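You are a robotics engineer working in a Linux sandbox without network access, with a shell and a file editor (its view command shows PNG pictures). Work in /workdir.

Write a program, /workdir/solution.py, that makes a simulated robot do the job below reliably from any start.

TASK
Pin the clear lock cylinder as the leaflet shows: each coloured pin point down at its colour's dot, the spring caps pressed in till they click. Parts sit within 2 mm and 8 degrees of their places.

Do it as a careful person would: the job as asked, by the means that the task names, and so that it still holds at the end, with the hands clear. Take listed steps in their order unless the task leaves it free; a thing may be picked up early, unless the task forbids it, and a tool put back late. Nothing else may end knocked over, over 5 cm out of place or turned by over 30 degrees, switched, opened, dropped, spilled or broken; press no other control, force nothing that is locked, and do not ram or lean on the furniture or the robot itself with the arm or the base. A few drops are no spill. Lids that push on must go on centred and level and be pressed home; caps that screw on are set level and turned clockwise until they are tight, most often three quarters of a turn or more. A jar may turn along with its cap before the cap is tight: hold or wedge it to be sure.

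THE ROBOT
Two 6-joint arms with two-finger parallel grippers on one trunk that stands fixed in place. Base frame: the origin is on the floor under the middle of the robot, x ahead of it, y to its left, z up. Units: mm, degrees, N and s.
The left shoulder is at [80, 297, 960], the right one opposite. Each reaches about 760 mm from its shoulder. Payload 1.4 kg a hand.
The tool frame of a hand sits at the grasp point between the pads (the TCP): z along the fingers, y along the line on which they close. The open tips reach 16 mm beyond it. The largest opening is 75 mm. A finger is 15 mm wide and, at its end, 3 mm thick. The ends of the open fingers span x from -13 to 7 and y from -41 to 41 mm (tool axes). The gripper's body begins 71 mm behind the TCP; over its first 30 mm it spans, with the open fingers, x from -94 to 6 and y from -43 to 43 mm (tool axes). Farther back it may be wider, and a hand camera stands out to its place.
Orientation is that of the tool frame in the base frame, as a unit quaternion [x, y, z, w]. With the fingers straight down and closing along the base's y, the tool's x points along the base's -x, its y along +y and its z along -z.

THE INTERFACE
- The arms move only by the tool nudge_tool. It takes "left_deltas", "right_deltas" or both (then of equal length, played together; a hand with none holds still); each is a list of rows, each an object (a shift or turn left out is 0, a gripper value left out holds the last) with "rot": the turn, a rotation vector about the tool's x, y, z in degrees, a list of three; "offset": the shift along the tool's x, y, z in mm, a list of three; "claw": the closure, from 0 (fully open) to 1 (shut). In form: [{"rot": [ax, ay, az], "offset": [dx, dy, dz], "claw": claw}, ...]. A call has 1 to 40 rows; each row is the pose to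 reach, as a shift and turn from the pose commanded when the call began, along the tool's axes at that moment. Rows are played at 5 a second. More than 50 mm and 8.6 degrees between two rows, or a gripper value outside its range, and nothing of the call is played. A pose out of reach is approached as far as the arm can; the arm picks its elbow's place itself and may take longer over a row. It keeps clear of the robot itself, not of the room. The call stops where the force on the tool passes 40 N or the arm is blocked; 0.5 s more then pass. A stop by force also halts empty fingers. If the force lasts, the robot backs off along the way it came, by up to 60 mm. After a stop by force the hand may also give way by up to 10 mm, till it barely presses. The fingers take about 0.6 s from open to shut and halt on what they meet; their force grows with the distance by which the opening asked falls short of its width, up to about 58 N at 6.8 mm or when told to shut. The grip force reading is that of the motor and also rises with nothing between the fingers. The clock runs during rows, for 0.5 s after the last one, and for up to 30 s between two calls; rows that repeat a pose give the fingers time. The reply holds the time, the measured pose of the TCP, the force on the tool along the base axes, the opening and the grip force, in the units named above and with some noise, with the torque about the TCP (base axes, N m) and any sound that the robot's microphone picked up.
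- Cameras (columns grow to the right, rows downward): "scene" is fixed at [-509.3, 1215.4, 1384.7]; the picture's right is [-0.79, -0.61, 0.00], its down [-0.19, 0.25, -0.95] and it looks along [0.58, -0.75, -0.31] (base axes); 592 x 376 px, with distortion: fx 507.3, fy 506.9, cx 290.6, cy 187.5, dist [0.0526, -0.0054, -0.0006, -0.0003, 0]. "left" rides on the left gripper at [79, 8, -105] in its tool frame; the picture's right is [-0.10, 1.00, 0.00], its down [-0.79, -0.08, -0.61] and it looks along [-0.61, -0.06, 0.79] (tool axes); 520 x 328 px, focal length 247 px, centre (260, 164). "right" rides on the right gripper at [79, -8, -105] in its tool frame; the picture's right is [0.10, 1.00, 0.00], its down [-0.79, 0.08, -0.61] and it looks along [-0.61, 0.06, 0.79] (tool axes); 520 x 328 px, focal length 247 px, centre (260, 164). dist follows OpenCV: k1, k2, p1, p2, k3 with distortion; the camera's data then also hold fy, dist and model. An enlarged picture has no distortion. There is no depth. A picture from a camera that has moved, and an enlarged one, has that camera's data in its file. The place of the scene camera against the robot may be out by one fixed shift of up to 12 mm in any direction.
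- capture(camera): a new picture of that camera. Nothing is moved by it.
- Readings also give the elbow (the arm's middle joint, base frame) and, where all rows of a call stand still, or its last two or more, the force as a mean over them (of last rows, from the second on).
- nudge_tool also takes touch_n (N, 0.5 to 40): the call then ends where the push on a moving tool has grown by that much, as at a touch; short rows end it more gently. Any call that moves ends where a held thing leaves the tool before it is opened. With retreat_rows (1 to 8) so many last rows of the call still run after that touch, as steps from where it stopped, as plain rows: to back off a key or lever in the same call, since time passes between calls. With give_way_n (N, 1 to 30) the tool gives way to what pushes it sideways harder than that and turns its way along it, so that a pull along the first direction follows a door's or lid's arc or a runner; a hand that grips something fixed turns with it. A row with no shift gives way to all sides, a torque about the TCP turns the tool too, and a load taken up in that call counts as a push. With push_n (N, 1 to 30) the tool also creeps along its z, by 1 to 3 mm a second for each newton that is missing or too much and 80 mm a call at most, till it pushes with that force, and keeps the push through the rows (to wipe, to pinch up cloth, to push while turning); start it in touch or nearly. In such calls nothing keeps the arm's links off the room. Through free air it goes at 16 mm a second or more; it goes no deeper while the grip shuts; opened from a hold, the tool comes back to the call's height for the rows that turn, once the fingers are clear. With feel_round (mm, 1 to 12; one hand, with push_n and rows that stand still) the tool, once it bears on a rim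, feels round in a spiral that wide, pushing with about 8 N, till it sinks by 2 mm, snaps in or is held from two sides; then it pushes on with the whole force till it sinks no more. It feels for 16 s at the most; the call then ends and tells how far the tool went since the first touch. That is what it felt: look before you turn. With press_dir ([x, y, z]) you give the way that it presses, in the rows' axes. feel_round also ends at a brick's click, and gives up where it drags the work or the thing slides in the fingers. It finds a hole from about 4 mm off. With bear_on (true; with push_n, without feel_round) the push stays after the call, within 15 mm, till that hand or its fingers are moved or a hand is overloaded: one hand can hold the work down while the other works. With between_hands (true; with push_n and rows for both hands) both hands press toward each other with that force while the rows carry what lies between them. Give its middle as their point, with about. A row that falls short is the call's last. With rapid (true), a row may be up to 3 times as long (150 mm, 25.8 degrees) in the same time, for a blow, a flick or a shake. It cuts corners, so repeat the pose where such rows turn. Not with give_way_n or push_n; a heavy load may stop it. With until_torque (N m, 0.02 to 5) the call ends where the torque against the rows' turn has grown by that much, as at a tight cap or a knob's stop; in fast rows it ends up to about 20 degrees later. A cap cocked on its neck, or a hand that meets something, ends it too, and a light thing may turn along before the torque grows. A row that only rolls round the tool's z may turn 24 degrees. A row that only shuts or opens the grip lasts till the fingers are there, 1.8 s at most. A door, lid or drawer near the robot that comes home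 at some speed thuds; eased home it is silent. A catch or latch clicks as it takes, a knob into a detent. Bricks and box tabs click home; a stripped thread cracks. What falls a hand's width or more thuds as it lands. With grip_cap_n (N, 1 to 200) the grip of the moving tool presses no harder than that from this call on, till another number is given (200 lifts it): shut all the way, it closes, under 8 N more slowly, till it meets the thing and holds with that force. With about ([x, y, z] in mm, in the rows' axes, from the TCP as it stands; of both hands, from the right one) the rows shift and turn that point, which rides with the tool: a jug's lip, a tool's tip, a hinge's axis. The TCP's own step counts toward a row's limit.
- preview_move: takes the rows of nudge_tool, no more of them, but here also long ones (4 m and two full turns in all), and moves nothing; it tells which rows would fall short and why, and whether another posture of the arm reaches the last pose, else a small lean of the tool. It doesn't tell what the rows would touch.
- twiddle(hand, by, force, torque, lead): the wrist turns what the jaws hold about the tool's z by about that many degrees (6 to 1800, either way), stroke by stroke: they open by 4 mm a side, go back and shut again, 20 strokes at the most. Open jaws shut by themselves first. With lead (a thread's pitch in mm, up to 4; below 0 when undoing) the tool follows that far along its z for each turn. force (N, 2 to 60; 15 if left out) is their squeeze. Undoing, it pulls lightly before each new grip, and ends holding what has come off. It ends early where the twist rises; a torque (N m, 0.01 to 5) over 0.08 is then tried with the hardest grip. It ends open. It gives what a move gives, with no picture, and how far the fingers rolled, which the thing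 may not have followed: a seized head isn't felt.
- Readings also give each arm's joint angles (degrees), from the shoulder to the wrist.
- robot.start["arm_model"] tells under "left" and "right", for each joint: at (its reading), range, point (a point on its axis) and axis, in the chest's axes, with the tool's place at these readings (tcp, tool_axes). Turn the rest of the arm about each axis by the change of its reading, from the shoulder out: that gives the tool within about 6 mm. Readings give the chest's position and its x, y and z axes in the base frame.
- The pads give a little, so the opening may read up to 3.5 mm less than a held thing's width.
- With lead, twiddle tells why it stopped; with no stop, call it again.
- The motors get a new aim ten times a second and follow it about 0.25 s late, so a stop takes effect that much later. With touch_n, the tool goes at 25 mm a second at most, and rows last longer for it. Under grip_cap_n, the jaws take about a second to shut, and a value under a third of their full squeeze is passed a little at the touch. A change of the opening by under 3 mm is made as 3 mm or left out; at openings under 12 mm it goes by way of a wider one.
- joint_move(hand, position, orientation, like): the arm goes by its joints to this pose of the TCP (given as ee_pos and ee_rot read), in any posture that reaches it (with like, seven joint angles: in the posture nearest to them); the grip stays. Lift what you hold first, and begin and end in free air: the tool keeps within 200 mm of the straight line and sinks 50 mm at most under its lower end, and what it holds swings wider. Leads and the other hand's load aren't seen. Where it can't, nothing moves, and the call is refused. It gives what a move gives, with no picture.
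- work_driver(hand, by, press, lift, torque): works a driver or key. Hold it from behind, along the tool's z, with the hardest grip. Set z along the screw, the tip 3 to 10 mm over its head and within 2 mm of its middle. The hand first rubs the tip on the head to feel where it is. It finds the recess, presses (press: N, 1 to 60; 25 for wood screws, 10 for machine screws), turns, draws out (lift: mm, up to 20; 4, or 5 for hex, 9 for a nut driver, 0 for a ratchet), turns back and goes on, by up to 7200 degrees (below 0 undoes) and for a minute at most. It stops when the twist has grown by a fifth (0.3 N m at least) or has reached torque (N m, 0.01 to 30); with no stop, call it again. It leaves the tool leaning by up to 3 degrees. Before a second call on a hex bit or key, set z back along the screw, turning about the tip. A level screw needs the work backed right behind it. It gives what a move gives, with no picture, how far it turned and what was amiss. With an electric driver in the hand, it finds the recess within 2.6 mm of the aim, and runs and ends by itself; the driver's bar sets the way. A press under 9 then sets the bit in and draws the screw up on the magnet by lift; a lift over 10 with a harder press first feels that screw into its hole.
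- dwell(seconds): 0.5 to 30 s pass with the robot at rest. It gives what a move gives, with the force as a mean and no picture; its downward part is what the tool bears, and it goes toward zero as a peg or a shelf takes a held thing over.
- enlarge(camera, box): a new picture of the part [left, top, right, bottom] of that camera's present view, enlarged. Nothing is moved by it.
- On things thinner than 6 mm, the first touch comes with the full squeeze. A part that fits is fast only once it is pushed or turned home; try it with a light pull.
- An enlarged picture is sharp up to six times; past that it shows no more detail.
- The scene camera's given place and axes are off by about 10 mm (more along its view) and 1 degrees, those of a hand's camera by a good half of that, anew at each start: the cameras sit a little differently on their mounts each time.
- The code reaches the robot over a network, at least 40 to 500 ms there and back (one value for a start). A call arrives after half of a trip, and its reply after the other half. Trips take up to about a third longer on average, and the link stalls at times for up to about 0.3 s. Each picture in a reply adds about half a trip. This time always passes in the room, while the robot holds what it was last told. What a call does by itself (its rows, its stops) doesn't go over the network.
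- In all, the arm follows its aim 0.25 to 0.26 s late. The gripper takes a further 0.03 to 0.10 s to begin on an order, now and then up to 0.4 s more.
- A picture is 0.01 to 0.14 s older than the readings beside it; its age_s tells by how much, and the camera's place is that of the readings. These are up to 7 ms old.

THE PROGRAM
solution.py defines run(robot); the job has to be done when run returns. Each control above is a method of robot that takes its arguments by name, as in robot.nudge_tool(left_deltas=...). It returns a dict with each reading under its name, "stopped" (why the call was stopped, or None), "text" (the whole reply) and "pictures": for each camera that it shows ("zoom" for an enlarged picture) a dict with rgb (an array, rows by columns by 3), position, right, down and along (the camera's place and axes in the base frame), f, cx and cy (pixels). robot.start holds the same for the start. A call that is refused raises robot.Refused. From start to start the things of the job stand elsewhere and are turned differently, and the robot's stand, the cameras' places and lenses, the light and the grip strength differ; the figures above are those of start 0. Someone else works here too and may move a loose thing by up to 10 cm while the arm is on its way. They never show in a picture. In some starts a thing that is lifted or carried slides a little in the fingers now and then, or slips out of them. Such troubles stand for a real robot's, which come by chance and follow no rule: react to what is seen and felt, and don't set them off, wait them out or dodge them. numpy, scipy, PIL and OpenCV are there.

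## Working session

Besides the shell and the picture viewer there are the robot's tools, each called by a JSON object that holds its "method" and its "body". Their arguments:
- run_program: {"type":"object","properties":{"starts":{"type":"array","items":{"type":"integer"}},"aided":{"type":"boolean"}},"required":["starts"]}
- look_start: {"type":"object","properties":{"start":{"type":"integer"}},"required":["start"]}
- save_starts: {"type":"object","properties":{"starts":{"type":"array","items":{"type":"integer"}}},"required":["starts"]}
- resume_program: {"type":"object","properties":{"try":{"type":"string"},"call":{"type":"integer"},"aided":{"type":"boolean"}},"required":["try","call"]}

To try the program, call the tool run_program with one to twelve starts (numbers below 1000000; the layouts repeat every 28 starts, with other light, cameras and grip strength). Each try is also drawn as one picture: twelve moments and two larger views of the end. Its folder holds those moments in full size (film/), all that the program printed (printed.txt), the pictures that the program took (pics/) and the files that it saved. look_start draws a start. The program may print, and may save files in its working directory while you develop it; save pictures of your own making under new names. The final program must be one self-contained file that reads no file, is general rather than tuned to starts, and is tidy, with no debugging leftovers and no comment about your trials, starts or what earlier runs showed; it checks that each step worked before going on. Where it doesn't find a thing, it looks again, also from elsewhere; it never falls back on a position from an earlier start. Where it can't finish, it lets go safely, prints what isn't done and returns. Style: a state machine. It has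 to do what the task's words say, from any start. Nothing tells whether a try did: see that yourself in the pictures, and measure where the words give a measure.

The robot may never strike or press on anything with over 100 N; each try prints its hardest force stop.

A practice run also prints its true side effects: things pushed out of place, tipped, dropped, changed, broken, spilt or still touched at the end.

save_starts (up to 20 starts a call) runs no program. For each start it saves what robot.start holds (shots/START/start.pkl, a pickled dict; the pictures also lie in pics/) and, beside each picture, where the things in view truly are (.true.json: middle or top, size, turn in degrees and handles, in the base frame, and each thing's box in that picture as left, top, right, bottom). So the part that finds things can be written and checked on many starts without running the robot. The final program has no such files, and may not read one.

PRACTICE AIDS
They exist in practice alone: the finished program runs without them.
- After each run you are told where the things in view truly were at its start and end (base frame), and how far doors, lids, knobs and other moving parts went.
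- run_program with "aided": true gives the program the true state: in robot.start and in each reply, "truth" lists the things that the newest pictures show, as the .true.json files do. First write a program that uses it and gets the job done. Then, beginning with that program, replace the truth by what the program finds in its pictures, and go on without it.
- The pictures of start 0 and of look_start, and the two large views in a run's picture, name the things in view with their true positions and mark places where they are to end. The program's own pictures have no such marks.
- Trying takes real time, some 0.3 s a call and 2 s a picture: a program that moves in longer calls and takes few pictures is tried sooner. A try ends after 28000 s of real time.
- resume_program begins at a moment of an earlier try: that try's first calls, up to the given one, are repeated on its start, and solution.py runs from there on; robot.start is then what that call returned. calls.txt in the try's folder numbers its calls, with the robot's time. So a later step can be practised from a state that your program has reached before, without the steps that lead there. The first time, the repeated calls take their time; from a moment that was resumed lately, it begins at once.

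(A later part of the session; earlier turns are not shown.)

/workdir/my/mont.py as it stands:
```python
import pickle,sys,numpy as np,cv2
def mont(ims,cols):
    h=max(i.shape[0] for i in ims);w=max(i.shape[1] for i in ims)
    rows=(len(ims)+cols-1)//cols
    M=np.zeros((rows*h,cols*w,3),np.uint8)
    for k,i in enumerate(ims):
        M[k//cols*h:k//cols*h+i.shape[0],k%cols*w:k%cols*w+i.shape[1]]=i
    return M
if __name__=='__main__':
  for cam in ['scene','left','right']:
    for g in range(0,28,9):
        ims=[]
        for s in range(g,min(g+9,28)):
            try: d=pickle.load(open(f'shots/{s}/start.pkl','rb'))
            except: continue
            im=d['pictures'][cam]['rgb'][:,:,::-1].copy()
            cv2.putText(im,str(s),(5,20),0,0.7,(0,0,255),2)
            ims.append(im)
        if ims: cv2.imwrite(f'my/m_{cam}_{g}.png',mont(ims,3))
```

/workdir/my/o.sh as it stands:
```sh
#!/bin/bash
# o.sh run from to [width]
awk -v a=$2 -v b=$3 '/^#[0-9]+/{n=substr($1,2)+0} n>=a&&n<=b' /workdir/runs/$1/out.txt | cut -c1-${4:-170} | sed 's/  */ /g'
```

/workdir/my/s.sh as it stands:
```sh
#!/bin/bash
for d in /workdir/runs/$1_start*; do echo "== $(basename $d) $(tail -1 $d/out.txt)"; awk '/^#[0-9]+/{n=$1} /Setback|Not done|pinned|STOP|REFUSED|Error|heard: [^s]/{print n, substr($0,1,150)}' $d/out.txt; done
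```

{"method": "run_program", "body": {"starts": [12,13,4,6,10,18]}}

```text
start 12: the program ran to its end; ended at 1093 s after 601 calls; force stops 0; side effects: none; picture: runs/032_start12/film.png
truly, at the start (base frame, mm): cylinder core middle [425.0, -316.0, 773.0], turned 89.0 degrees; giant key middle [532.0, -181.0, 780.0], turned -90.0 degrees; green key pin middle [293.0, 167.0, 763.0], turned -12.0 degrees; driver pin middle [437.0, 311.0, 761.0], turned 60.0 degrees; purple key pin middle [390.0, 185.0, 768.0], turned -90.0 degrees; driver pin middle [507.0, 248.0, 761.0], turned 123.0 degrees; orange key pin middle [403.0, 363.0, 754.0], turned -76.0 degrees; driver pin middle [494.0, 170.0, 761.0], turned -42.0 degrees; red key pin middle [333.0, 371.0, 750.0], turned -26.0 degrees; driver pin middle [557.0, 272.0, 761.0], turned -125.0 degrees; yellow key pin middle [361.0, 233.0, 762.0], turned -165.0 degrees; driver pin middle [581.0, 202.0, 761.0], turned 20.0 degrees; blue key pin middle [413.0, 256.0, 766.0], turned -113.0 degrees; driver pin middle [533.0, 185.0, 761.0], turned -90.0 degrees; spring cap middle [360.0, 152.0, 758.0], turned 24.0 degrees; spring cap middle [328.0, 76.0, 771.0], turned -90.0 degrees
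truly, at the end (base frame, mm): cylinder core middle [445.0, 32.0, 798.0], turned -90.0 degrees; giant key middle [444.0, 0.0, 793.0], turned -90.0 degrees; driver pin middle [444.0, 68.0, 833.0], turned 18.0 degrees; purple key pin middle [444.0, 67.0, 806.0], turned -97.0 degrees; driver pin middle [445.0, 13.0, 833.0], turned 92.0 degrees; orange key pin middle [444.0, 50.0, 809.0], turned -137.0 degrees; driver pin middle [445.0, 85.0, 833.0], turned -52.0 degrees; red key pin middle [445.0, 32.0, 813.0], turned -78.0 degrees; driver pin middle [445.0, 32.0, 833.0], turned -159.0 degrees; yellow key pin middle [445.0, 14.0, 812.0], turned 166.0 degrees; driver pin middle [445.0, 49.0, 833.0], turned -13.0 degrees; blue key pin middle [445.0, -4.0, 807.0], turned -139.0 degrees; driver pin middle [445.0, -4.0, 833.0], turned -99.0 degrees; spring cap middle [445.0, 85.0, 863.0], turned 170.0 degrees; spring cap middle [445.0, 67.0, 863.0], turned -42.0 degrees; spring cap middle [445.0, 31.0, 863.0], turned -123.0 degrees

start 13: the program ran to its end; ended at 1103 s after 610 calls; force stops 0; side effects: none; picture: runs/032_start13/film.png
truly, at the start (base frame, mm): cylinder core middle [395.0, -304.0, 780.0], turned -90.0 degrees; giant key middle [582.0, -281.0, 780.0], turned -90.0 degrees; green key pin middle [382.0, 85.0, 763.0], turned -90.0 degrees; driver pin middle [489.0, 179.0, 761.0], turned -143.0 degrees; purple key pin middle [438.0, 55.0, 768.0], turned 83.0 degrees; driver pin middle [525.0, 140.0, 761.0], turned -90.0 degrees; orange key pin middle [474.0, 226.0, 765.0], turned 48.0 degrees; driver pin middle [498.0, 102.0, 761.0], turned -30.0 degrees; red key pin middle [382.0, 214.0, 760.0], turned -99.0 degrees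; driver pin middle [609.0, 238.0, 761.0], turned -63.0 degrees; yellow key pin middle [382.0, 140.0, 762.0], turned -90.0 degrees; driver pin middle [583.0, 140.0, 761.0], turned -90.0 degrees; blue key pin middle [440.0, 140.0, 766.0], turned -90.0 degrees; driver pin middle [601.0, 81.0, 761.0], turned 71.0 degrees; spring cap middle [312.0, 81.0, 747.0], turned 108.0 degrees; spring cap middle [378.0, -24.0, 771.0], turned -90.0 degrees
truly, at the end (base frame, mm): cylinder core middle [495.0, -69.0, 798.0], turned -90.0 degrees; giant key middle [495.0, -101.0, 793.0], turned -90.0 degrees; green key pin middle [495.0, -14.0, 810.0], turned -110.0 degrees; driver pin middle [495.0, -33.0, 833.0], turned -153.0 degrees; purple key pin middle [496.0, -32.0, 806.0], turned 74.0 degrees; driver pin middle [495.0, -105.0, 833.0], turned -92.0 degrees; orange key pin middle [496.0, -51.0, 809.0], turned 20.0 degrees; driver pin middle [495.0, -15.0, 833.0], turned -43.0 degrees; red key pin middle [495.0, -69.0, 813.0], turned -134.0 degrees; driver pin middle [495.0, -50.0, 833.0], turned -94.0 degrees; yellow key pin middle [495.0, -86.0, 812.0], turned -120.0 degrees; driver pin middle [494.0, -69.0, 833.0], turned -102.0 degrees; blue key pin middle [495.0, -105.0, 807.0], turned -108.0 degrees; driver pin middle [495.0, -87.0, 833.0], turned 46.0 degrees; spring cap middle [495.0, -15.0, 863.0], turned -131.0 degrees; spring cap middle [495.0, -33.0, 863.0], turned -108.0 degrees

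start 4: the program ran to its end; ended at 1620 s after 804 calls; force stops 0; side effects: none; picture: runs/032_start4/film.png
truly, at the start (base frame, mm): cylinder core middle [461.0, -386.0, 777.0], turned 73.0 degrees; giant key middle [582.0, -331.0, 780.0], turned -90.0 degrees; green key pin middle [375.0, -1.0, 763.0], turned -20.0 degrees; driver pin middle [559.0, 158.0, 761.0], turned 39.0 degrees; purple key pin middle [440.0, 35.0, 768.0], turned -90.0 degrees; driver pin middle [493.0, 100.0, 757.0], turned 71.0 degrees; orange key pin middle [464.0, 203.0, 754.0], turned -29.0 degrees; driver pin middle [501.0, 53.0, 761.0], turned -6.0 degrees; red key pin middle [379.0, 198.0, 750.0], turned -28.0 degrees; driver pin middle [619.0, 228.0, 750.0], turned -27.0 degrees; yellow key pin middle [346.0, 120.0, 762.0], turned -136.0 degrees; driver pin middle [583.0, 90.0, 761.0], turned -90.0 degrees; blue key pin middle [440.0, 90.0, 766.0], turned -90.0 degrees; driver pin middle [612.0, 13.0, 761.0], turned 117.0 degrees; spring cap middle [378.0, -32.0, 771.0], turned -90.0 degrees; spring cap middle [348.0, -73.0, 758.0], turned 107.0 degrees
truly, at the end (base frame, mm): cylinder core middle [495.0, -118.0, 798.0], turned -90.0 degrees; giant key middle [495.0, -150.0, 793.0], turned -89.0 degrees; green key pin middle [495.0, -64.0, 810.0], turned -47.0 degrees; driver pin middle [495.0, -82.0, 833.0], turned 12.0 degrees; purple key pin middle [495.0, -82.0, 806.0], turned -104.0 degrees; driver pin middle [494.0, -154.0, 833.0], turned -88.0 degrees; orange key pin middle [495.0, -100.0, 809.0], turned -27.0 degrees; driver pin middle [495.0, -64.0, 833.0], turned -14.0 degrees; red key pin middle [495.0, -119.0, 813.0], turned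 -99.0 degrees; driver pin middle [495.0, -119.0, 833.0], turned -37.0 degrees; yellow key pin middle [495.0, -136.0, 812.0], turned -165.0 degrees; driver pin middle [494.0, -136.0, 833.0], turned -121.0 degrees; blue key pin middle [495.0, -154.0, 807.0], turned -119.0 degrees; driver pin middle [495.0, -101.0, 833.0], turned 100.0 degrees; spring cap middle [495.0, -83.0, 863.0], turned -113.0 degrees; spring cap middle [495.0, -65.0, 863.0], turned 148.0 degrees

start 6: the program ran to its end; ended at 1609 s after 793 calls; force stops 0; side effects: none; picture: runs/032_start6/film.png
truly, at the start (base frame, mm): cylinder core middle [495.0, -340.0, 777.0], turned -109.0 degrees; giant key middle [582.0, -281.0, 780.0], turned -90.0 degrees; green key pin middle [410.0, 91.0, 763.0], turned -63.0 degrees; driver pin middle [524.0, 232.0, 761.0], turned 159.0 degrees; purple key pin middle [440.0, 85.0, 768.0], turned -90.0 degrees; driver pin middle [515.0, 108.0, 759.0], turned 5.0 degrees; orange key pin middle [482.0, 271.0, 754.0], turned -58.0 degrees; driver pin middle [508.0, 60.0, 761.0], turned -2.0 degrees; red key pin middle [399.0, 283.0, 750.0], turned 159.0 degrees; driver pin middle [557.0, 199.0, 761.0], turned 112.0 degrees; yellow key pin middle [332.0, 180.0, 751.0], turned -77.0 degrees; driver pin middle [561.0, 110.0, 761.0], turned 132.0 degrees; blue key pin middle [474.0, 133.0, 766.0], turned -1.0 degrees; driver pin middle [568.0, 58.0, 761.0], turned 42.0 degrees; spring cap middle [304.0, 5.0, 747.0], turned -3.0 degrees; spring cap middle [378.0, -24.0, 771.0], turned -90.0 degrees
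truly, at the end (base frame, mm): cylinder core middle [495.0, -68.0, 798.0], turned -90.0 degrees; giant key middle [495.0, -100.0, 793.0], turned -90.0 degrees; green key pin middle [494.0, -13.0, 810.0], turned -80.0 degrees; driver pin middle [495.0, -32.0, 833.0], turned 138.0 degrees; purple key pin middle [494.0, -32.0, 806.0], turned -109.0 degrees; driver pin middle [495.0, -104.0, 833.0], turned -158.0 degrees; orange key pin middle [495.0, -49.0, 809.0], turned -105.0 degrees; driver pin middle [495.0, -13.0, 833.0], turned 18.0 degrees; red key pin middle [494.0, -67.0, 813.0], turned 123.0 degrees; driver pin middle [495.0, -86.0, 833.0], turned 78.0 degrees; yellow key pin middle [495.0, -85.0, 812.0], turned -75.0 degrees; driver pin middle [494.0, -68.0, 833.0], turned 107.0 degrees; blue key pin middle [494.0, -103.0, 807.0], turned -29.0 degrees; driver pin middle [495.0, -50.0, 833.0], turned 49.0 degrees; spring cap middle [495.0, -14.0, 863.0], turned 42.0 degrees; spring cap middle [495.0, -50.0, 863.0], turned -107.0 degrees

start 10: the program ran to its end; ended at 1814 s after 968 calls; force stops 0; side effects: none; picture: runs/032_start10/film.png
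truly, at the start (base frame, mm): cylinder core middle [430.0, -233.0, 777.0], turned -9.0 degrees; giant key middle [582.0, -131.0, 780.0], turned -90.0 degrees; green key pin middle [351.0, 250.0, 763.0], turned -11.0 degrees; driver pin middle [513.0, 443.0, 750.0], turned -173.0 degrees; purple key pin middle [440.0, 235.0, 768.0], turned -90.0 degrees; driver pin middle [500.0, 297.0, 761.0], turned 68.0 degrees; orange key pin middle [453.0, 402.0, 754.0], turned -105.0 degrees; driver pin middle [478.0, 236.0, 761.0], turned -22.0 degrees; red key pin middle [401.0, 425.0, 750.0], turned -125.0 degrees; driver pin middle [615.0, 431.0, 750.0], turned -39.0 degrees; yellow key pin middle [361.0, 301.0, 762.0], turned -50.0 degrees; driver pin middle [554.0, 290.0, 761.0], turned -133.0 degrees; blue key pin middle [440.0, 290.0, 766.0], turned -90.0 degrees; driver pin middle [583.0, 235.0, 761.0], turned -90.0 degrees; spring cap middle [352.0, 175.0, 758.0], turned 43.0 degrees; spring cap middle [378.0, 126.0, 771.0], turned -90.0 degrees
truly, at the end (base frame, mm): cylinder core middle [495.0, 82.0, 798.0], turned -90.0 degrees; giant key middle [495.0, 50.0, 793.0], turned -90.0 degrees; green key pin middle [495.0, 135.0, 810.0], turned -19.0 degrees; driver pin middle [495.0, 135.0, 833.0], turned 149.0 degrees; purple key pin middle [494.0, 117.0, 806.0], turned -108.0 degrees; driver pin middle [495.0, 82.0, 833.0], turned 35.0 degrees; orange key pin middle [494.0, 100.0, 809.0], turned -175.0 degrees; red key pin middle [495.0, 82.0, 813.0], turned -158.0 degrees; yellow key pin middle [495.0, 64.0, 812.0], turned -75.0 degrees; driver pin middle [495.0, 63.0, 833.0], turned -165.0 degrees; blue key pin middle [494.0, 45.0, 807.0], turned -123.0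 degrees; driver pin middle [495.0, 45.0, 833.0], turned -116.0 degrees; spring cap middle [495.0, 81.0, 863.0], turned -28.0 degrees; spring cap middle [495.0, 45.0, 863.0], turned -136.0 degrees; spring cap middle [459.0, -170.0, 758.0], turned -69.0 degrees

start 18: the program ran to its end; ended at 1146 s after 601 calls; force stops 0; side effects: none; picture: runs/032_start18/film.png
truly, at the start (base frame, mm): cylinder core middle [316.0, -309.0, 777.0], turned 16.0 degrees; giant key middle [532.0, -281.0, 780.0], turned -90.0 degrees; green key pin middle [332.0, 85.0, 763.0], turned -90.0 degrees; driver pin middle [491.0, 263.0, 750.0], turned 150.0 degrees; purple key pin middle [390.0, 85.0, 768.0], turned -90.0 degrees; driver pin middle [447.0, 100.0, 761.0], turned -126.0 degrees; orange key pin middle [430.0, 215.0, 765.0], turned 83.0 degrees; driver pin middle [453.0, 43.0, 761.0], turned -19.0 degrees; red key pin middle [343.0, 271.0, 750.0], turned -64.0 degrees; driver pin middle [562.0, 194.0, 761.0], turned 54.0 degrees; yellow key pin middle [367.0, 136.0, 762.0], turned 13.0 degrees; driver pin middle [533.0, 140.0, 761.0], turned -90.0 degrees; blue key pin middle [414.0, 154.0, 766.0], turned 128.0 degrees; driver pin middle [533.0, 85.0, 761.0], turned -90.0 degrees; spring cap middle [328.0, 18.0, 771.0], turned -90.0 degrees; spring cap middle [328.0, -24.0, 771.0], turned -90.0 degrees
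truly, at the end (base frame, mm): cylinder core middle [445.0, -49.0, 798.0], turned -89.0 degrees; giant key middle [538.0, -275.0, 793.0], turned -93.0 degrees; green key pin middle [332.0, 92.0, 763.0], turned -90.0 degrees; driver pin middle [491.0, 263.0, 750.0], turned 150.0 degrees; purple key pin middle [390.0, 92.0, 768.0], turned -90.0 degrees; driver pin middle [447.0, 107.0, 761.0], turned -126.0 degrees; orange key pin middle [430.0, 222.0, 765.0], turned 83.0 degrees; driver pin middle [453.0, 50.0, 761.0], turned -19.0 degrees; red key pin middle [343.0, 271.0, 750.0], turned -64.0 degrees; driver pin middle [562.0, 201.0, 761.0], turned 54.0 degrees; yellow key pin middle [367.0, 143.0, 762.0], turned 13.0 degrees; driver pin middle [533.0, 147.0, 761.0], turned -90.0 degrees; blue key pin middle [414.0, 161.0, 766.0], turned 128.0 degrees; driver pin middle [533.0, 92.0, 761.0], turned -90.0 degrees; spring cap middle [328.0, 25.0, 771.0], turned -90.0 degrees; spring cap middle [328.0, -17.0, 771.0], turned -90.0 degrees
```

```bash
cd /workdir && my/s.sh 032
```

```text
== 032_start10 calls 968 real 2513 cpu 392
#296 #296 heard: thud
#539 Setback: the cap is not where it was seen
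#635 Setback: the cap is not where it was seen
#762 Setback: the cap lies otherwise than was thought
#824 Setback: the cap lies otherwise than was thought
#857 Setback: the cap is not where it was seen
#966 Setback: the cap lies otherwise than was thought
#967 Not done: chamber 3 lacks its spring cap; chamber 5 lacks its spring cap
== 032_start12 calls 601 real 1593 cpu 185
#600 The cylinder is pinned.
== 032_start13 calls 610 real 1547 cpu 143
#609 The cylinder is pinned.
== 032_start18 calls 601 real 2532 cpu 109
#115 #115 STOP stopped in row 25 (right hand): the held thing left the tool; the commanded pose is now the measured one []
#115 Setback: the core slipped out of the fingers
#249 Setback: the key does not go in
#339 Setback: the key does not go in
#421 Setback: the key does not go in
#502 Setback: the key does not go in
#589 Setback: the key does not go in
#600 Not done: the key is not in; chamber 1 lacks its key pin; chamber 2 lacks its key pin; chamber 3 lacks its key pin; chamber 4 lacks its key pin; chamb
== 032_start4 calls 804 real 2010 cpu 337
#356 Setback: the driver is not where it was seen
#413 Setback: the driver is not where it was seen
#451 Setback: the driver is not where it was seen
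#510 Setback: the driver is not where it was seen
#557 Setback: the cap is not where it was seen
#802 Setback: the cap lies otherwise than was thought
#803 Not done: chamber 3 lacks its spring cap; chamber 5 lacks its spring cap
== 032_start6 calls 793 real 2172 cpu 239
#185 Setback: the core does not go in
#234 Setback: the fingers cannot get down to the key
#389 Setback: the orange cannot be put in place as it is held
#389 Setback: the orange cannot be put in place as it is held
#525 Setback: the driver lies otherwise than was thought
#792 The cylinder is pinned.
```

```bash
cd /workdir && my/o.sh 032_start18 96 260 190
```

```text
#99 loc right OK 0.8 [ 0.8 -2.3 -0.3] lock [-0. 0.2 0. ]
#104 loc right OK 0.87 [-0.2 -0.3 -0.3] lock [-0. 0.2 0. ]
#104 SELECT {'core': 1, 'key': 1, 'driver': 6, 'cap': 6, 'red': 1, 'yellow': 1, 'green': 1, 'orange': 1, 'blue': 1, 'purple': 1} 0.2 cap56 yel56 cap55 dri55 gre51 blu51 cap51 pur50 ora50 red
#104 LOOSE {} cap(-121.9,118.3,30.8 h-98 t0) yellow(-82.9,236.4,22.2 h-142 t0) cap(-122.0,-7.7,30.7 h-90 t0) driver(41.2,363.2,10.2 h-58 t0) green(-118.0,185.0,23.7 h145 t0) blue(-35.9,254.3
#104 == read_dots t=160
#107 loc right OK 0.89 [ 0.3 0.4 -0.1] lock [-0.3 0.3 -0. ]
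#107 dots (('green', 'purple', 'orange', 'red', 'yellow', 'blue'), np.float64(0.5099792427626386))
#107 ('green', 'purple', 'orange', 'red', 'yellow', 'blue')
#107 == choose t=195
#107 PLAN core(-134.2,-208.6,36.8 [ -2.3 -1.8 106.2]) right mat None cost 59.72 2.05 37.47 w 49.4 59.4 z [-0.27 -0.95 0.17] [ 8. 16. 141. 12. -13. -10.]
#107 == approach t=195
#111 loc right OK 0.9 [-0.6 0.3 -0.4] lock [-0. 0.1 0. ]
#111 fit 0.78 (0.78 1) core(-132.5,-208.4,36.2 [ -2.2 -1.6 106.2]) d [ 1.8 0.2 -0.5] [ 0.2 -0. -0.1]
#111 == grasp t=202
#112 glide pad [-129.9 -211.1 26.6] miss [-0.6 0.2 -0.2 -0. 0.3 -0.1] F [0.6, 1.1, 2.2] gap 59.2
#112 trim pad [-129.9 -211.1 26.6] miss [-0.6 0.2 -0.2 -0. 0.3 -0.1] F [0.6, 1.1, 2.2] gap 59.2
#113 grip pad [-129. -211.3 27. ] F [-1.5, -0.4, 2.9] gap 48.9
#114 glide tip [-206.1 -228.4 76.7] [ -1.4 -1.1 105.9] F [0.6, 0.1, -3.2] gap 48.9
#114 == carry t=210
#115 STOP stopped in row 25 (right hand): the held thing left the tool; the commanded pose is now the measured one []
Setback: the core slipped out of the fingers
#116 == recover t=217
#117 == survey t=218
#123 loc right OK 0.8 [-0.3 0.3 -0.3] lock [ 0.1 -0.1 0.1]
#128 loc right OK 0.83 [-0.3 -0.5 -0.2] lock [0.2 0.1 0.1]
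#133 loc right OK 0.79 [ 0. -0.3 -0.4] lock [0.2 0.1 0.1]
#133 SELECT {'core': 1} 0.33 cor46
#133 LOOSE {} cap(-121.9,118.3,30.8 h-98 t0) yellow(-82.9,236.4,22.2 h-142 t0) cap(-122.0,-7.7,30.7 h-90 t0) driver(41.2,363.2,10.2 h-58 t0) green(-118.0,185.0,23.7 h145 t0) blue(-35.9,254.3
#133 == choose t=235
#133 PLAN core(-21.5,-198.3,38.0 [-1.4 -4.5 -4.3]) right bore None cost 8.86 1.65 4.24 w 56 66 z [-0.12 -0.86 -0.5 ] [ -17. 43. 94. 57. 28. -103.]
#133 == approach t=235
#137 loc right OK 0.64 [ 0.1 1. -0.3] lock [ 0.1 0.1 -0. ]
#137 fit 0.94 (0.94 1) core(-21.5,-197.4,37.3 [-1.7 -4.7 -4.2]) d [ 0.1 0.9 -0.8] [-0.2 0.1 0.2]
#137 == grasp t=244
#138 glide pad [ -28.4 -262. 29. ] miss [ 1.5 -0.1 -0.2 -0.2 -0.3 0.1] F [0.3, 1.0, 0.4] gap 65.7
#139 trim pad [ -27.8 -262.2 28.7] miss [ 0.9 0.2 0.2 -0.1 -0.1 0. ] F [-1.0, 0.1, 0.6] gap 65.7
#140 grip pad [ -27.5 -262.4 28.7] F [-1.0, 0.2, 0.9] gap 55.2
#141 glide tip [ -15.8 -124.5 78.1] [-1.6 -4.6 -4.2] F [2.2, -0.8, -4.9] gap 55.2
#141 == carry t=253
#143 loc right OK 0.71 [ 0. 0.3 -0. ] lock [0.2 0.2 0. ]
#145 fit 0.85 (0.85 1) core(-60.7,-0.1,35.0 [ 111.1 -114.8 -38.4]) d [ 0.6 0.8 -0.6] [-0.2 -0.3 -0.2]
#145 == slide_in t=255
#146 trim tip [ -5.2 -28.9 58.6] [-0.1 0. -0.1] F [-0.7, -0.3, -2.2] gap 55.2
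#147 glide tip [ -6.3 -21.9 57.5] [-0.3 0.4 -0.1] F [1.9, -1.0, -3.1] gap 55.2
#148 lean tip [ -5.2 -15.6 61.2] [0.8 0. 0. ] F [0.0, -1.1, -3.3] gap 55.2
#149 glide tip [-5.5 8.3 60.1] [0.6 0.2 0.3] F [3.0, -0.9, -4.2] gap 55.2
#150 glide tip [-5.2 31.7 60.2] [0.4 0.1 0.3] F [2.9, -0.7, -3.6] gap 55.2
#151 glide tip [-5.2 55.2 60.3] [ 0.5 -0.5 0.2] F [2.2, -0.4, -3.2] gap 55.2
#152 glide tip [-4.4 79.2 60.5] [ 0.6 -0.6 0.3] F [-2.7, 0.2, -2.3] gap 55.2
#153 glide tip [ -4.7 101.3 60.4] [ 0.8 -0.4 0.2] F [-4.6, -1.6, -2.4] gap 55.2
#154 glide tip [ -4.8 101.2 60.5] [ 0.7 -0.4 0.3] F [-2.2, -1.8, -1.8] gap 55.2
#155 grip pad [ -5.9 -33.5 49.1] F [0.2, -0.3, 0.1] gap 66.4
#156 glide pad [ 0.9 -63.2 93.4] miss [ 0.3 -0.7 1.5 0.1 0.1 -0.1] F [2.6, 0.7, -2.1] gap 66.4
#156 == push_home t=278
#158 glide pad [-26.8 -51.2 85.2] miss [ 21.7 3.8 -13.9 0.5 -4.7 0.1] F [-6.2, -2.8, 7.7] gap 0.0
#159 lean pad [-27.3 -43.1 85.2] F [-0.9, 0.1, 7.6] gap 0.0
#160 glide pad [-27.3 -55.3 83.1] miss [-0. -2.8 2.1 -0.1 0.1 -0.2] F [2.7, 1.1, 0.3] gap 0.0
#160 == check_seat t=290
#163 loc right OK 0.81 [0.1 0.7 0.5] lock [ 0.2 -0.1 0.1]
#163 fit 0.79 (0.79 1) core(-4.6,30.8,58.3 [0. 0.6 0.2]) d [ 0.2 -0.3 -0.5] [ 0. 0.1 -0.6]
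#163 == choose t=294
#163 PLAN key(81.9,-181.2,44.8 [-0.1 -0.3 -0. ]) right bore None cost 6.43 0.75 3.3 w 6 16 z [ 0. -0.94 -0.34] [ -9. 60. 59. 67. 21. -98.]
#163 == approach t=294
#167 loc right OK 0.86 [-0.3 1.5 -0.4] lock [ 0. -0.1 0.1]
#167 fit 0.71 (0.71 23) key(82.2,-180.9,44.8 [-0.1 0. 0. ]) d [ 0.3 0.4 -0. ] [ 0.1 0.1 -0.3]
#167 == grasp t=301
#168 glide pad [ 81.5 -249.3 28.4] miss [ 0.8 0.2 1.4 -0. -0.1 0.3] F [0.3, -0.2, 0.6] gap 16.0
#169 trim pad [ 81.9 -249.1 29.4] miss [ 0.3 0.1 0.4 -0.1 -0.1 0.1] F [-1.5, 0.5, 0.3] gap 16.0
#170 grip pad [ 82.9 -249.4 30.4] F [-0.8, 0.8, 1.0] gap 5.5
#171 glide tip [ 80.3 -81.3 87.4] [-0.1 0.1 0.1] F [-0.3, -0.3, -3.1] gap 5.5
#171 == carry t=310
#173 loc right OK 0.87 [-0.3 0. 0.1] lock [ 0. -0.1 0.1]
#175 fit 1.0 (0.67 37) key(-68.9,4.5,15.4 [ 116.5 -121.8 -11.5]) d [ 0.6 4.7 -5.4] [ 6.7 2.8 -1.9]
#177 loc right OK 0.83 [-0.3 0.5 0.1] lock [ 0. -0.1 0.1]
#179 fit 1.0 (1.00 1) key(-69.1,4.3,15.6 [ 116.6 -121.8 -11.8]) d [-0.3 -0.1 0.2] [-0.1 -0.1 0.1]
#179 == slide_in t=316
#183 trim tip [ -5.1 -45.5 61. ] [0.4 0.3 0.1] F [-0.5, -1.1, -0.6] gap 5.5
#184 glide tip [ -5.9 -40.1 61.1] [0.4 0.2 0.3] F [1.3, -0.5, -1.7] gap 5.5
#185 lean tip [ -3. -37.1 61. ] [ 0.4 -0.6 -0.1] F [1.4, -1.9, -1.1] gap 5.5
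#186 glide tip [ -0.7 -36. 53.6] [-2.5 -0.2 -0.9] F [-2.1, -7.4, 2.5] gap 5.5
#187 lean tip [ -1.6 -35.9 51.9] [-3.4 0.2 -0.9] F [-1.5, -7.4, 2.1] gap 5.5
#188 glide tip [ -1.2 -35.9 51.9] [-3.4 0.2 -1.2] F [0.0, -7.2, 3.8] gap 5.5
#189 lean tip [ -1.6 -36.2 50.6] [-3.6 0.4 -1.5] F [0.6, -10.8, 3.9] gap 5.5
#190 glide tip [ -2.3 -35.4 50.7] [-3.5 0.3 -1.1] F [-0.6, -6.8, 2.3] gap 5.5
#191 lean tip [ -2.4 -36.2 50.2] [-3.7 0.3 -1.1] F [-0.6, -11.4, 3.4] gap 5.5
#192 glide tip [ -6.4 -48.7 60.1] [0.7 0.1 0.6] F [-1.8, 1.1, -0.9] gap 5.5
#193 loc right OK 0.86 [-1. -0.2 -0.2] lock [ 0. -0.1 0.1]
#195 fit 0.95 (0.95 1) key(-68.7,4.3,15.8 [ 116.9 -122. -11.3]) d [ 0.4 -0. 0.2] [ 0.5 -0. -0. ]
#197 trim tip [ -4.9 -45.1 58.9] [0. 0.3 0.5] F [-1.3, -0.7, 0.8] gap 5.5
#198 glide tip [ -5.8 -39.2 58.7] [0.1 0.4 0.3] F [1.8, 0.0, -1.2] gap 5.5
#199 lean tip [ -0.5 -37.5 61. ] [ 0.4 -0.9 -0.3] F [1.6, -0.8, -1.2] gap 5.5
#200 glide tip [ 0.9 -35.1 54.6] [-2.5 -0. -1.4] F [-1.9, -6.2, 1.8] gap 5.5
#201 lean tip [ 0.4 -35.2 53.5] [-3. 0.1 -1.4] F [-1.6, -8.3, 1.7] gap 5.5
#202 glide tip [ 0.6 -35.1 53.1] [-3. 0.2 -1.7] F [-0.6, -7.9, 2.6] gap 5.5
#203 lean tip [ -0.6 -35.4 51.5] [-3.1 0.3 -1.7] F [-1.6, -11.3, 2.1] gap 5.5
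#204 glide tip [ -0. -34.8 51.1] [-3.1 0. -1.5] F [-1.0, -7.5, 2.4] gap 5.5
#205 lean tip [ -0.2 -35.4 50.3] [-3.3 -0.1 -1.4] F [-0.4, -12.6, 3.2] gap 5.5
#206 glide tip [ -6.1 -47.7 60.7] [ 0.5 -0.2 0.4] F [0.0, 1.0, -1.0] gap 5.5
#207 loc right OK 0.86 [-0.8 -0.3 -0.3] lock [ 0. -0.1 0.1]
#209 fit 0.98 (0.98 1) key(-68.3,5.1,15.3 [ 117. -123.2 -10.3]) d [ 0.5 0.9 -0.4] [1.1 0.5 0.2]
#211 trim tip [ -5. -46. 59.2] [-0.4 0.1 -0.1] F [1.0, 0.3, -0.2] gap 5.5
#212 glide tip [ -6.5 -40.2 58.6] [0.1 0.4 0.1] F [-0.3, -0.9, 0.4] gap 5.5
#213 lean tip [ -2.4 -39.9 57.4] [-0. -0.2 -0.4] F [-0.2, -1.8, 0.5] gap 5.5
#214 lean tip [ -5. -40. 55.8] [-0. 0.4 -0.3] F [-0.7, -2.3, 0.0] gap 5.5
#215 lean tip [ -4. -39.9 55.9] [-0. 0.2 -0.4] F [1.0, -1.3, 1.6] gap 5.5
#216 lean tip [ -4.2 -40. 56.2] [ 0. 0.2 -0.4] F [0.6, -2.2, 0.1] gap 5.5
#217 glide tip [ -5.9 -51.5 59. ] [0.1 0.2 0.3] F [-0.5, 0.6, -1.3] gap 5.5
#218 loc right OK 0.85 [-0.4 -0.3 0.1] lock [ 0. -0.1 0.1]
#220 fit 0.94 (0.94 1) key(-67.9,5.1,15.4 [ 117.4 -123.7 -9.6]) d [ 0.4 -0. 0.1] [0.7 0. 0.1]
#222 trim tip [ -5.2 -45.3 59.1] [0.4 0.2 0.1] F [1.0, 0.3, -1.3] gap 5.5
#223 glide tip [ -5.9 -40.5 58.9] [0.3 0.2 0.3] F [1.3, -0.8, -1.0] gap 5.5
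#224 lean tip [ 1.8 -39.3 60.5] [ 0. -1.3 -0.4] F [2.6, -1.5, -1.5] gap 5.5
#225 lean tip [ -9.1 -39.3 57.4] [-0.4 0.6 0.1] F [-0.7, -1.8, -1.7] gap 5.5
#226 lean tip [ 4.8 -38.5 61. ] [-0. -1.9 -0.6] F [0.5, -1.1, -1.6] gap 5.5
#227 lean tip [-11.1 -39.2 57.9] [-0.5 0.9 0.3] F [-0.7, -1.9, -1.9] gap 5.5
#228 glide tip [ -5.5 -51.7 58.6] [0.1 0. 0.3] F [-0.8, 0.3, 0.0] gap 5.5
#229 loc right OK 0.86 [-0.5 -0.6 -0.2] lock [ 0. -0.1 0.1]
#231 fit 0.96 (0.96 1) key(-67.7,5.2,15.7 [ 117.5 -124. -9.2]) d [0.2 0.2 0.3] [ 0.4 0.1 -0. ]
#233 trim tip [ -4.7 -45.6 58.8] [ 0.5 -0.2 0.5] F [-2.1, -0.6, -0.8] gap 5.5
#234 glide tip [ -6.5 -40.4 59.6] [0.3 0.2 0.3] F [1.4, -1.1, -1.4] gap 5.5
#235 lean tip [ -5.8 -39.4 58.4] [-0.3 0.2 -0.1] F [1.8, -1.9, -0.7] gap 5.5
#236 lean tip [ -3.1 -39.4 59.7] [-0.3 -0.1 -0.5] F [1.9, -2.3, -1.4] gap 5.5
#237 lean tip [-15.3 -39.3 57.8] [-0.5 1.8 0.4] F [-0.4, -1.9, -1.7] gap 5.5
#238 lean tip [ 1.6 -37.9 61.1] [-0. -1.2 -0.7] F [1.3, -1.4, -2.2] gap 5.5
#239 glide tip [ 4.5 -32.2 57.3] [-1.2 -0.8 -1.9] F [-2.0, -5.0, 1.7] gap 5.5
#240 glide tip [ 5.8 -31.9 56.2] [-2.3 -0.6 -2.4] F [-1.6, -6.7, 0.7] gap 5.5
#241 lean tip [ 5.1 -31.9 54.4] [-3. -0.5 -2.2] F [-0.6, -8.7, 2.3] gap 5.5
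#242 glide tip [ 5.1 -31.7 54.3] [-3. -0.8 -2. ] F [1.0, -7.2, 2.8] gap 5.5
#243 lean tip [ 4.1 -32.1 53. ] [-3.2 -0.9 -1.7] F [0.2, -10.3, 1.6] gap 5.5
#244 glide tip [ 4.1 -31.1 52.8] [-3. -0.9 -1.7] F [-0.4, -6.6, 0.9] gap 5.5
#245 lean tip [ 4.2 -31.8 52.3] [-3.2 -0.8 -1.7] F [0.1, -11.6, 2.3] gap 5.5
#246 glide tip [ -6.8 -48.2 60. ] [0.7 0.2 0.6] F [-1.3, 0.4, -0.7] gap 5.5
#247 loc right OK 0.84 [-0.8 -1. -0.1] lock [ 0. -0.1 0.1]
#249 fit 0.95 (0.95 1) key(-67.9,5.2,16.1 [ 117.8 -124. -9. ]) d [-0.3 -0.1 0.3] [ 0.2 -0.1 0. ]
Setback: the key does not go in
#249 == recover t=458
#249 == carry t=458
#251 loc right OK 0.83 [-0.2 0.1 -0.1] lock [ 0. -0.1 0.1]
#253 fit 0.97 (0.97 1) key(-67.9,5.1,16.4 [ 118. -124.2 -8.5]) d [ 0.1 -0. 0.3] [ 0.5 -0. 0. ]
#253 == slide_in t=460
#257 trim tip [ -4.9 -45.7 58.7] [0.2 0.2 0.4] F [-0.6, 0.0, -0.6] gap 5.5
#258 glide tip [ -5. -40.6 59.8] [0.3 0. 0.2] F [2.2, -0.7, -1.4] gap 5.5
#259 lean tip [ -7.1 -38.4 57.6] [0.3 0.2 0.1] F [0.4, -1.6, -2.2] gap 5.5
#260 lean tip [ 2.4 -38. 61.7] [ 0.2 -1.7 -0.3] F [2.3, -0.9, -1.1] gap 5.5
```

View /workdir/runs/032_start18/film.png

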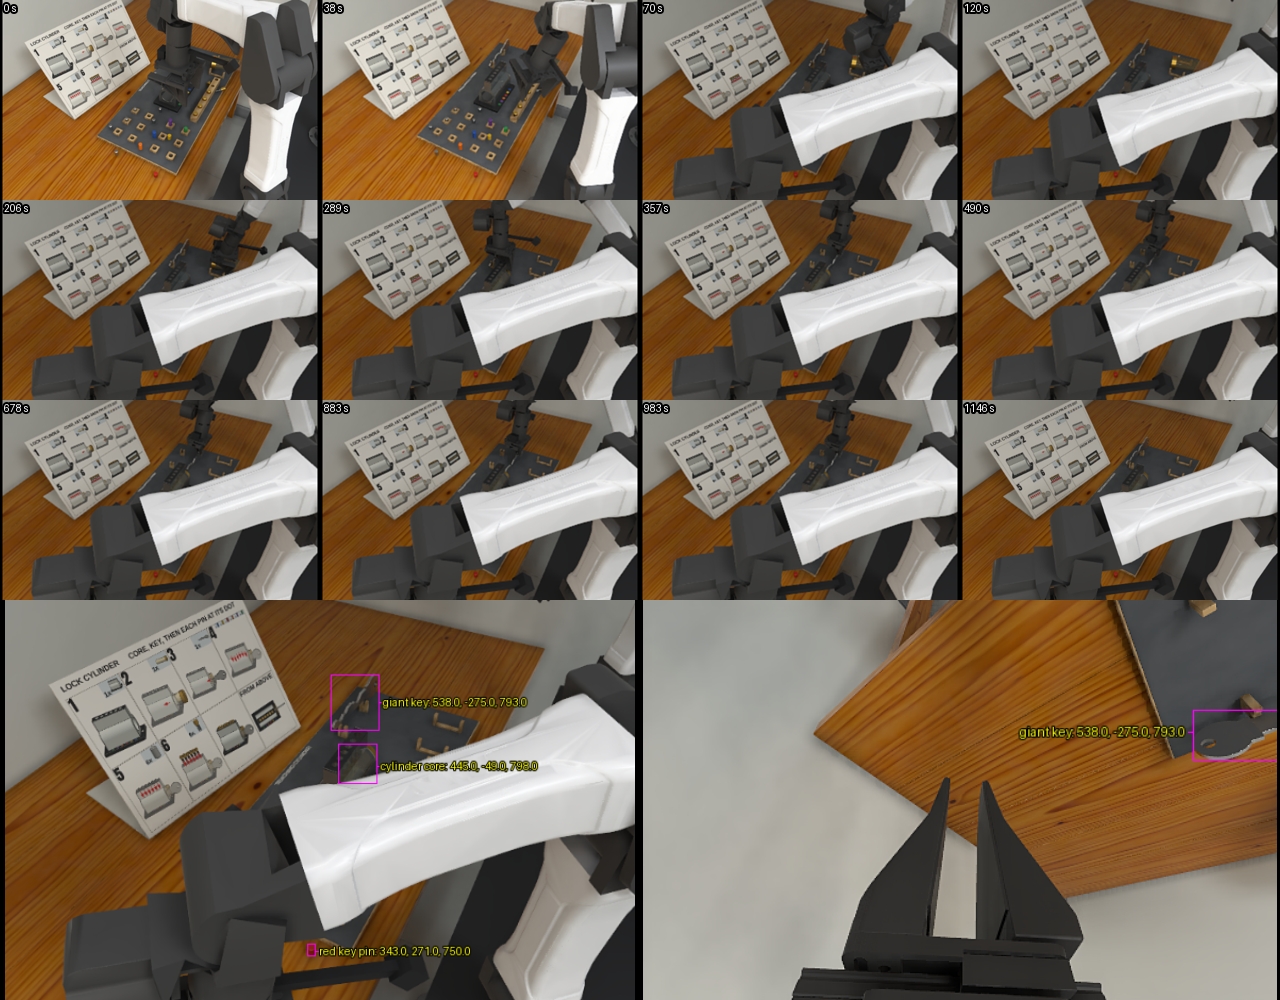

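```bash
cd /workdir && ls runs/032_start18/d_1* ; cat my/m.py; python3 my/m.py a 1 1.2 runs/032_start18/d_175_hand_key.jpg runs/032_start18/d_167_pre_key.jpg; cat my/lib.py
```

```text
runs/032_start18/d_111_pre_core.jpg
runs/032_start18/d_137_pre_core.jpg
runs/032_start18/d_145_hand_core.jpg
runs/032_start18/d_167_pre_key.jpg
runs/032_start18/d_175_hand_key.jpg
runs/032_start18/d_179_hand_key.jpg
runs/032_start18/d_195_hand_key.jpg
import sys,cv2,glob
sys.path.insert(0,'/workdir/my')
from mont import mont
# m.py out cols scale files...
out,cols,sc=sys.argv[1],int(sys.argv[2]),float(sys.argv[3])
ims=[]
for f in sys.argv[4:]:
    im=cv2.imread(f)
    if sc!=1: im=cv2.resize(im,None,fx=sc,fy=sc,interpolation=cv2.INTER_AREA if sc<1 else cv2.INTER_CUBIC)
    cv2.putText(im,f.split('/')[-1][:-4],(3,13),0,0.45,(0,0,255),1)
    ims.append(im)
cv2.imwrite('/workdir/my/'+out+'.png',mont(ims,cols))
import sys,os,pickle,glob,json,time
sys.path.insert(0,'/workdir/my')
from mont import mont
for _f in sorted(glob.glob('/workdir/src/[a-h]_*.py')):
    exec(compile(open(_f).read(),_f,'exec'))
np.set_printoptions(precision=2,suppress=True,linewidth=220)
def mkview(d):
    v=View.__new__(View);v.__dict__.update(d);return v
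def load(p): return pickle.load(open(p,'rb'))
def canvas(v,s=2): return cv2.resize(v.rgb[:,:,::-1].copy(),None,fx=s,fy=s,interpolation=cv2.INTER_CUBIC)
def dots(im,px,s=2,col=(0,255,0),r=1):
    for p in px:
        if np.abs(p).max()<1e4: cv2.circle(im,tuple(np.rint(((p+.5)*s-.5)*16).astype(int).tolist()),int(r*16),col,-1,cv2.LINE_AA,4)
def show(ims,cols,name='a'): cv2.imwrite('/workdir/my/%s.png'%name,mont(ims,cols))
def logs(d):
    f=open(d+'/log.pk','rb');o=[]
    while True:
        try:o.append(pickle.load(f))
        except Exception:return o
def ortho(views,o,u,w,ur,wr,s=4,step=10,gam=1):
    U,W=np.meshgrid(np.arange(ur[0],ur[1],1/s),np.arange(wr[1],wr[0],-1/s));P=np.array(o)+U[...,None]*u+W[...,None]*w
    im=np.zeros((*U.shape,3),np.uint8)
    for v in views:
        px=v.project(P);m=v.shows(px,0);im[m]=sample(v.rgb,px)[m][:,::-1]
    im=(255*(im/255.)**gam).astype(np.uint8)
    for a in range(-500,500,step):
        for b in range(-500,500,step):
            if ur[0]<=a<ur[1] and wr[0]<b<=wr[1]: cv2.drawMarker(im,(int((a-ur[0])*s),int((wr[1]-b)*s)),(255,255,0),0,4)
        if ur[0]<=a<ur[1]: cv2.putText(im,str(a),(int((a-ur[0])*s)-8,10),0,.33,(255,100,0))
        if wr[0]<a<=wr[1]: cv2.putText(im,str(a),(0,int((wr[1]-a)*s)+3),0,.33,(255,100,0))
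    return im
def overlay(v,parts,s=1,r=.7):
    im=canvas(v,s)
    for p in parts:
        rows=p.edges(apply(inv(p.frame),v.eye));P=apply(p.frame,rows[:,0]);P=P[~behind(P,v.eye,SCREENS)];dots(im,v.project(P),s,r=r)
    return im
def moves(d):
    Lg=logs(d);rb=type('R',(),dict(start=Lg[0][2]));A={n:Arm(rb,n) for n in('left','right')};out=dict(left=[],right=[])
    for i,(name,k,r) in enumerate(Lg):
        if name=='joint_move': a=A[k['hand']];a.aim=a.q;a.note(r)
        if name=='nudge_tool':
            for h,a in A.items():
                if h+'_deltas' in k:
                    aims=np.array([a.aim]+[inverse(forward(a.aim)@pose(turn(w['rot']),w['offset'])) for w in k[h+'_deltas']]);q0=a.q;a.aim=aims[-1];a.note(r)
                    out[h].append(dict(n=i,aims=aims,q0=q0,q=a.q,r=r))
    return out
def getarms(path):
    st,extra,n=load(path);arms=[]
    for d in st:
        a=Arm.__new__(Arm);a.__dict__.update(d);a.wide=mkview(d['wide']);a.__dict__.pop('droop',None);a.sounds='';a.shunned=[];a.held=None if d['held'] is None else Part(*d['held']);a.note(a.reply);arms.append(a)
    arms[0].other,arms[1].other=arms[::-1]
    for a in arms: a.robot=type('R',(),dict(start=load('/workdir/shots/0/start.pkl')))
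    return arms,extra
def views(d,lo=0,hi=1e9):
    f=open(d+'/views.pk','rb');o=[]
    while True:
        try:x=pickle.load(f)
        except Exception:return o
        if x['n']>hi: return o
        if x['n']>=lo: x['rgb']=cv2.imdecode(x['rgb'],1);x['free']=cv2.imdecode(x['free'],0);o.append(mkview(x))
def survey(k):
    d='/workdir/sur/%d'%k
    c='/workdir/sur/c%d.pkl'%k
    if not os.path.exists(c):
        pickle.dump([v.__dict__ for v in views(d) if v.size[0]>1000],open(c,'wb'))
    V=[mkview(x) for x in load(c)]
    return V,truth(k)
def truth(k):
    T={}
    for t in load('/workdir/sur/%d/ck_sur.pkl'%k)[1]: T[t['name'],tuple(t['centre'])]=t
    for f in glob.glob('/workdir/shots/%d/pics/*.true.json'%k)+glob.glob('/workdir/shots/%d/*.true.json'%k):
        J=json.load(open(f));J=J if isinstance(J,list) else J.get('things',[])
        for t in J:
            if 'centre' in t and not any(t['name']==n and norm(np.subtract(c,t['centre']))<4 for n,c in T): T[t['name'],tuple(t['centre'])]=t
    T=list(T.values());key=[t for t in T if 'giant' in t['name']][0]
    o=np.array([key['centre'][0]-82,key['centre'][1]+181,740])
    kind=lambda n:{'cylinder':'core','giant':'key','spring':'cap'}.get(n.split()[0],n.split()[0])
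    return [dict(t,at=np.array(t['centre'])-o,kind=kind(t['name'])) for t in T]
def crop(v,P,span=50,n=100):
    w=unit(P-v.eye);r=unit(np.cross(w,EZ) if abs(w[2])<.999 else EX);d=np.cross(w,r)
    g=(np.arange(n)-n/2+.5)*span/n;G=P+g[None,:,None]*r+g[:,None,None]*d
    return sample(v.rgb,v.project(G))[:,:,::-1].copy()
def world(k):
    arms,_=getarms('/workdir/sur/%d/ck_sur.pkl'%k)
    P=[Part(kind,f) for s,kind,f in load('/workdir/sur/w%d.pkl'%k)]
    if k==11:
        P=[p for p in P if norm(p.middle-(-171,62,12))>5]+[Part.at('cap',(-163,58,15),unit([-.75,.5,-.41]))]
    return arms,P
class _U(pickle.Unpickler):
    def persistent_load(s,i): return globals().get(i)
def jl(run,n,name=''):
    j,n,name,Lock.frame=_U(open(sorted(glob.glob('/workdir/runs/%s/ck/%04d_*%s'%(run,n,name)))[0],'rb')).load();return j
def cks(run): return [(int(os.path.basename(f)[:4]),os.path.basename(f)[9:],f) for f in sorted(glob.glob('/workdir/runs/%s/ck/*'%run))]
def jf(f):
    j,n,name,Lock.frame=_U(open(f,'rb')).load();return j
def overlay(v,parts,s=1,r=.7):
    im=canvas(v,s)
    for p in parts:
        rows=p.edges(apply(inv(p.frame),v.eye));P=apply(p.frame,rows[:,0]);px=v.project(P[~screened(P,v.eye)]);dots(im,px[v.shows(px)],s,r=r)
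    return im
```

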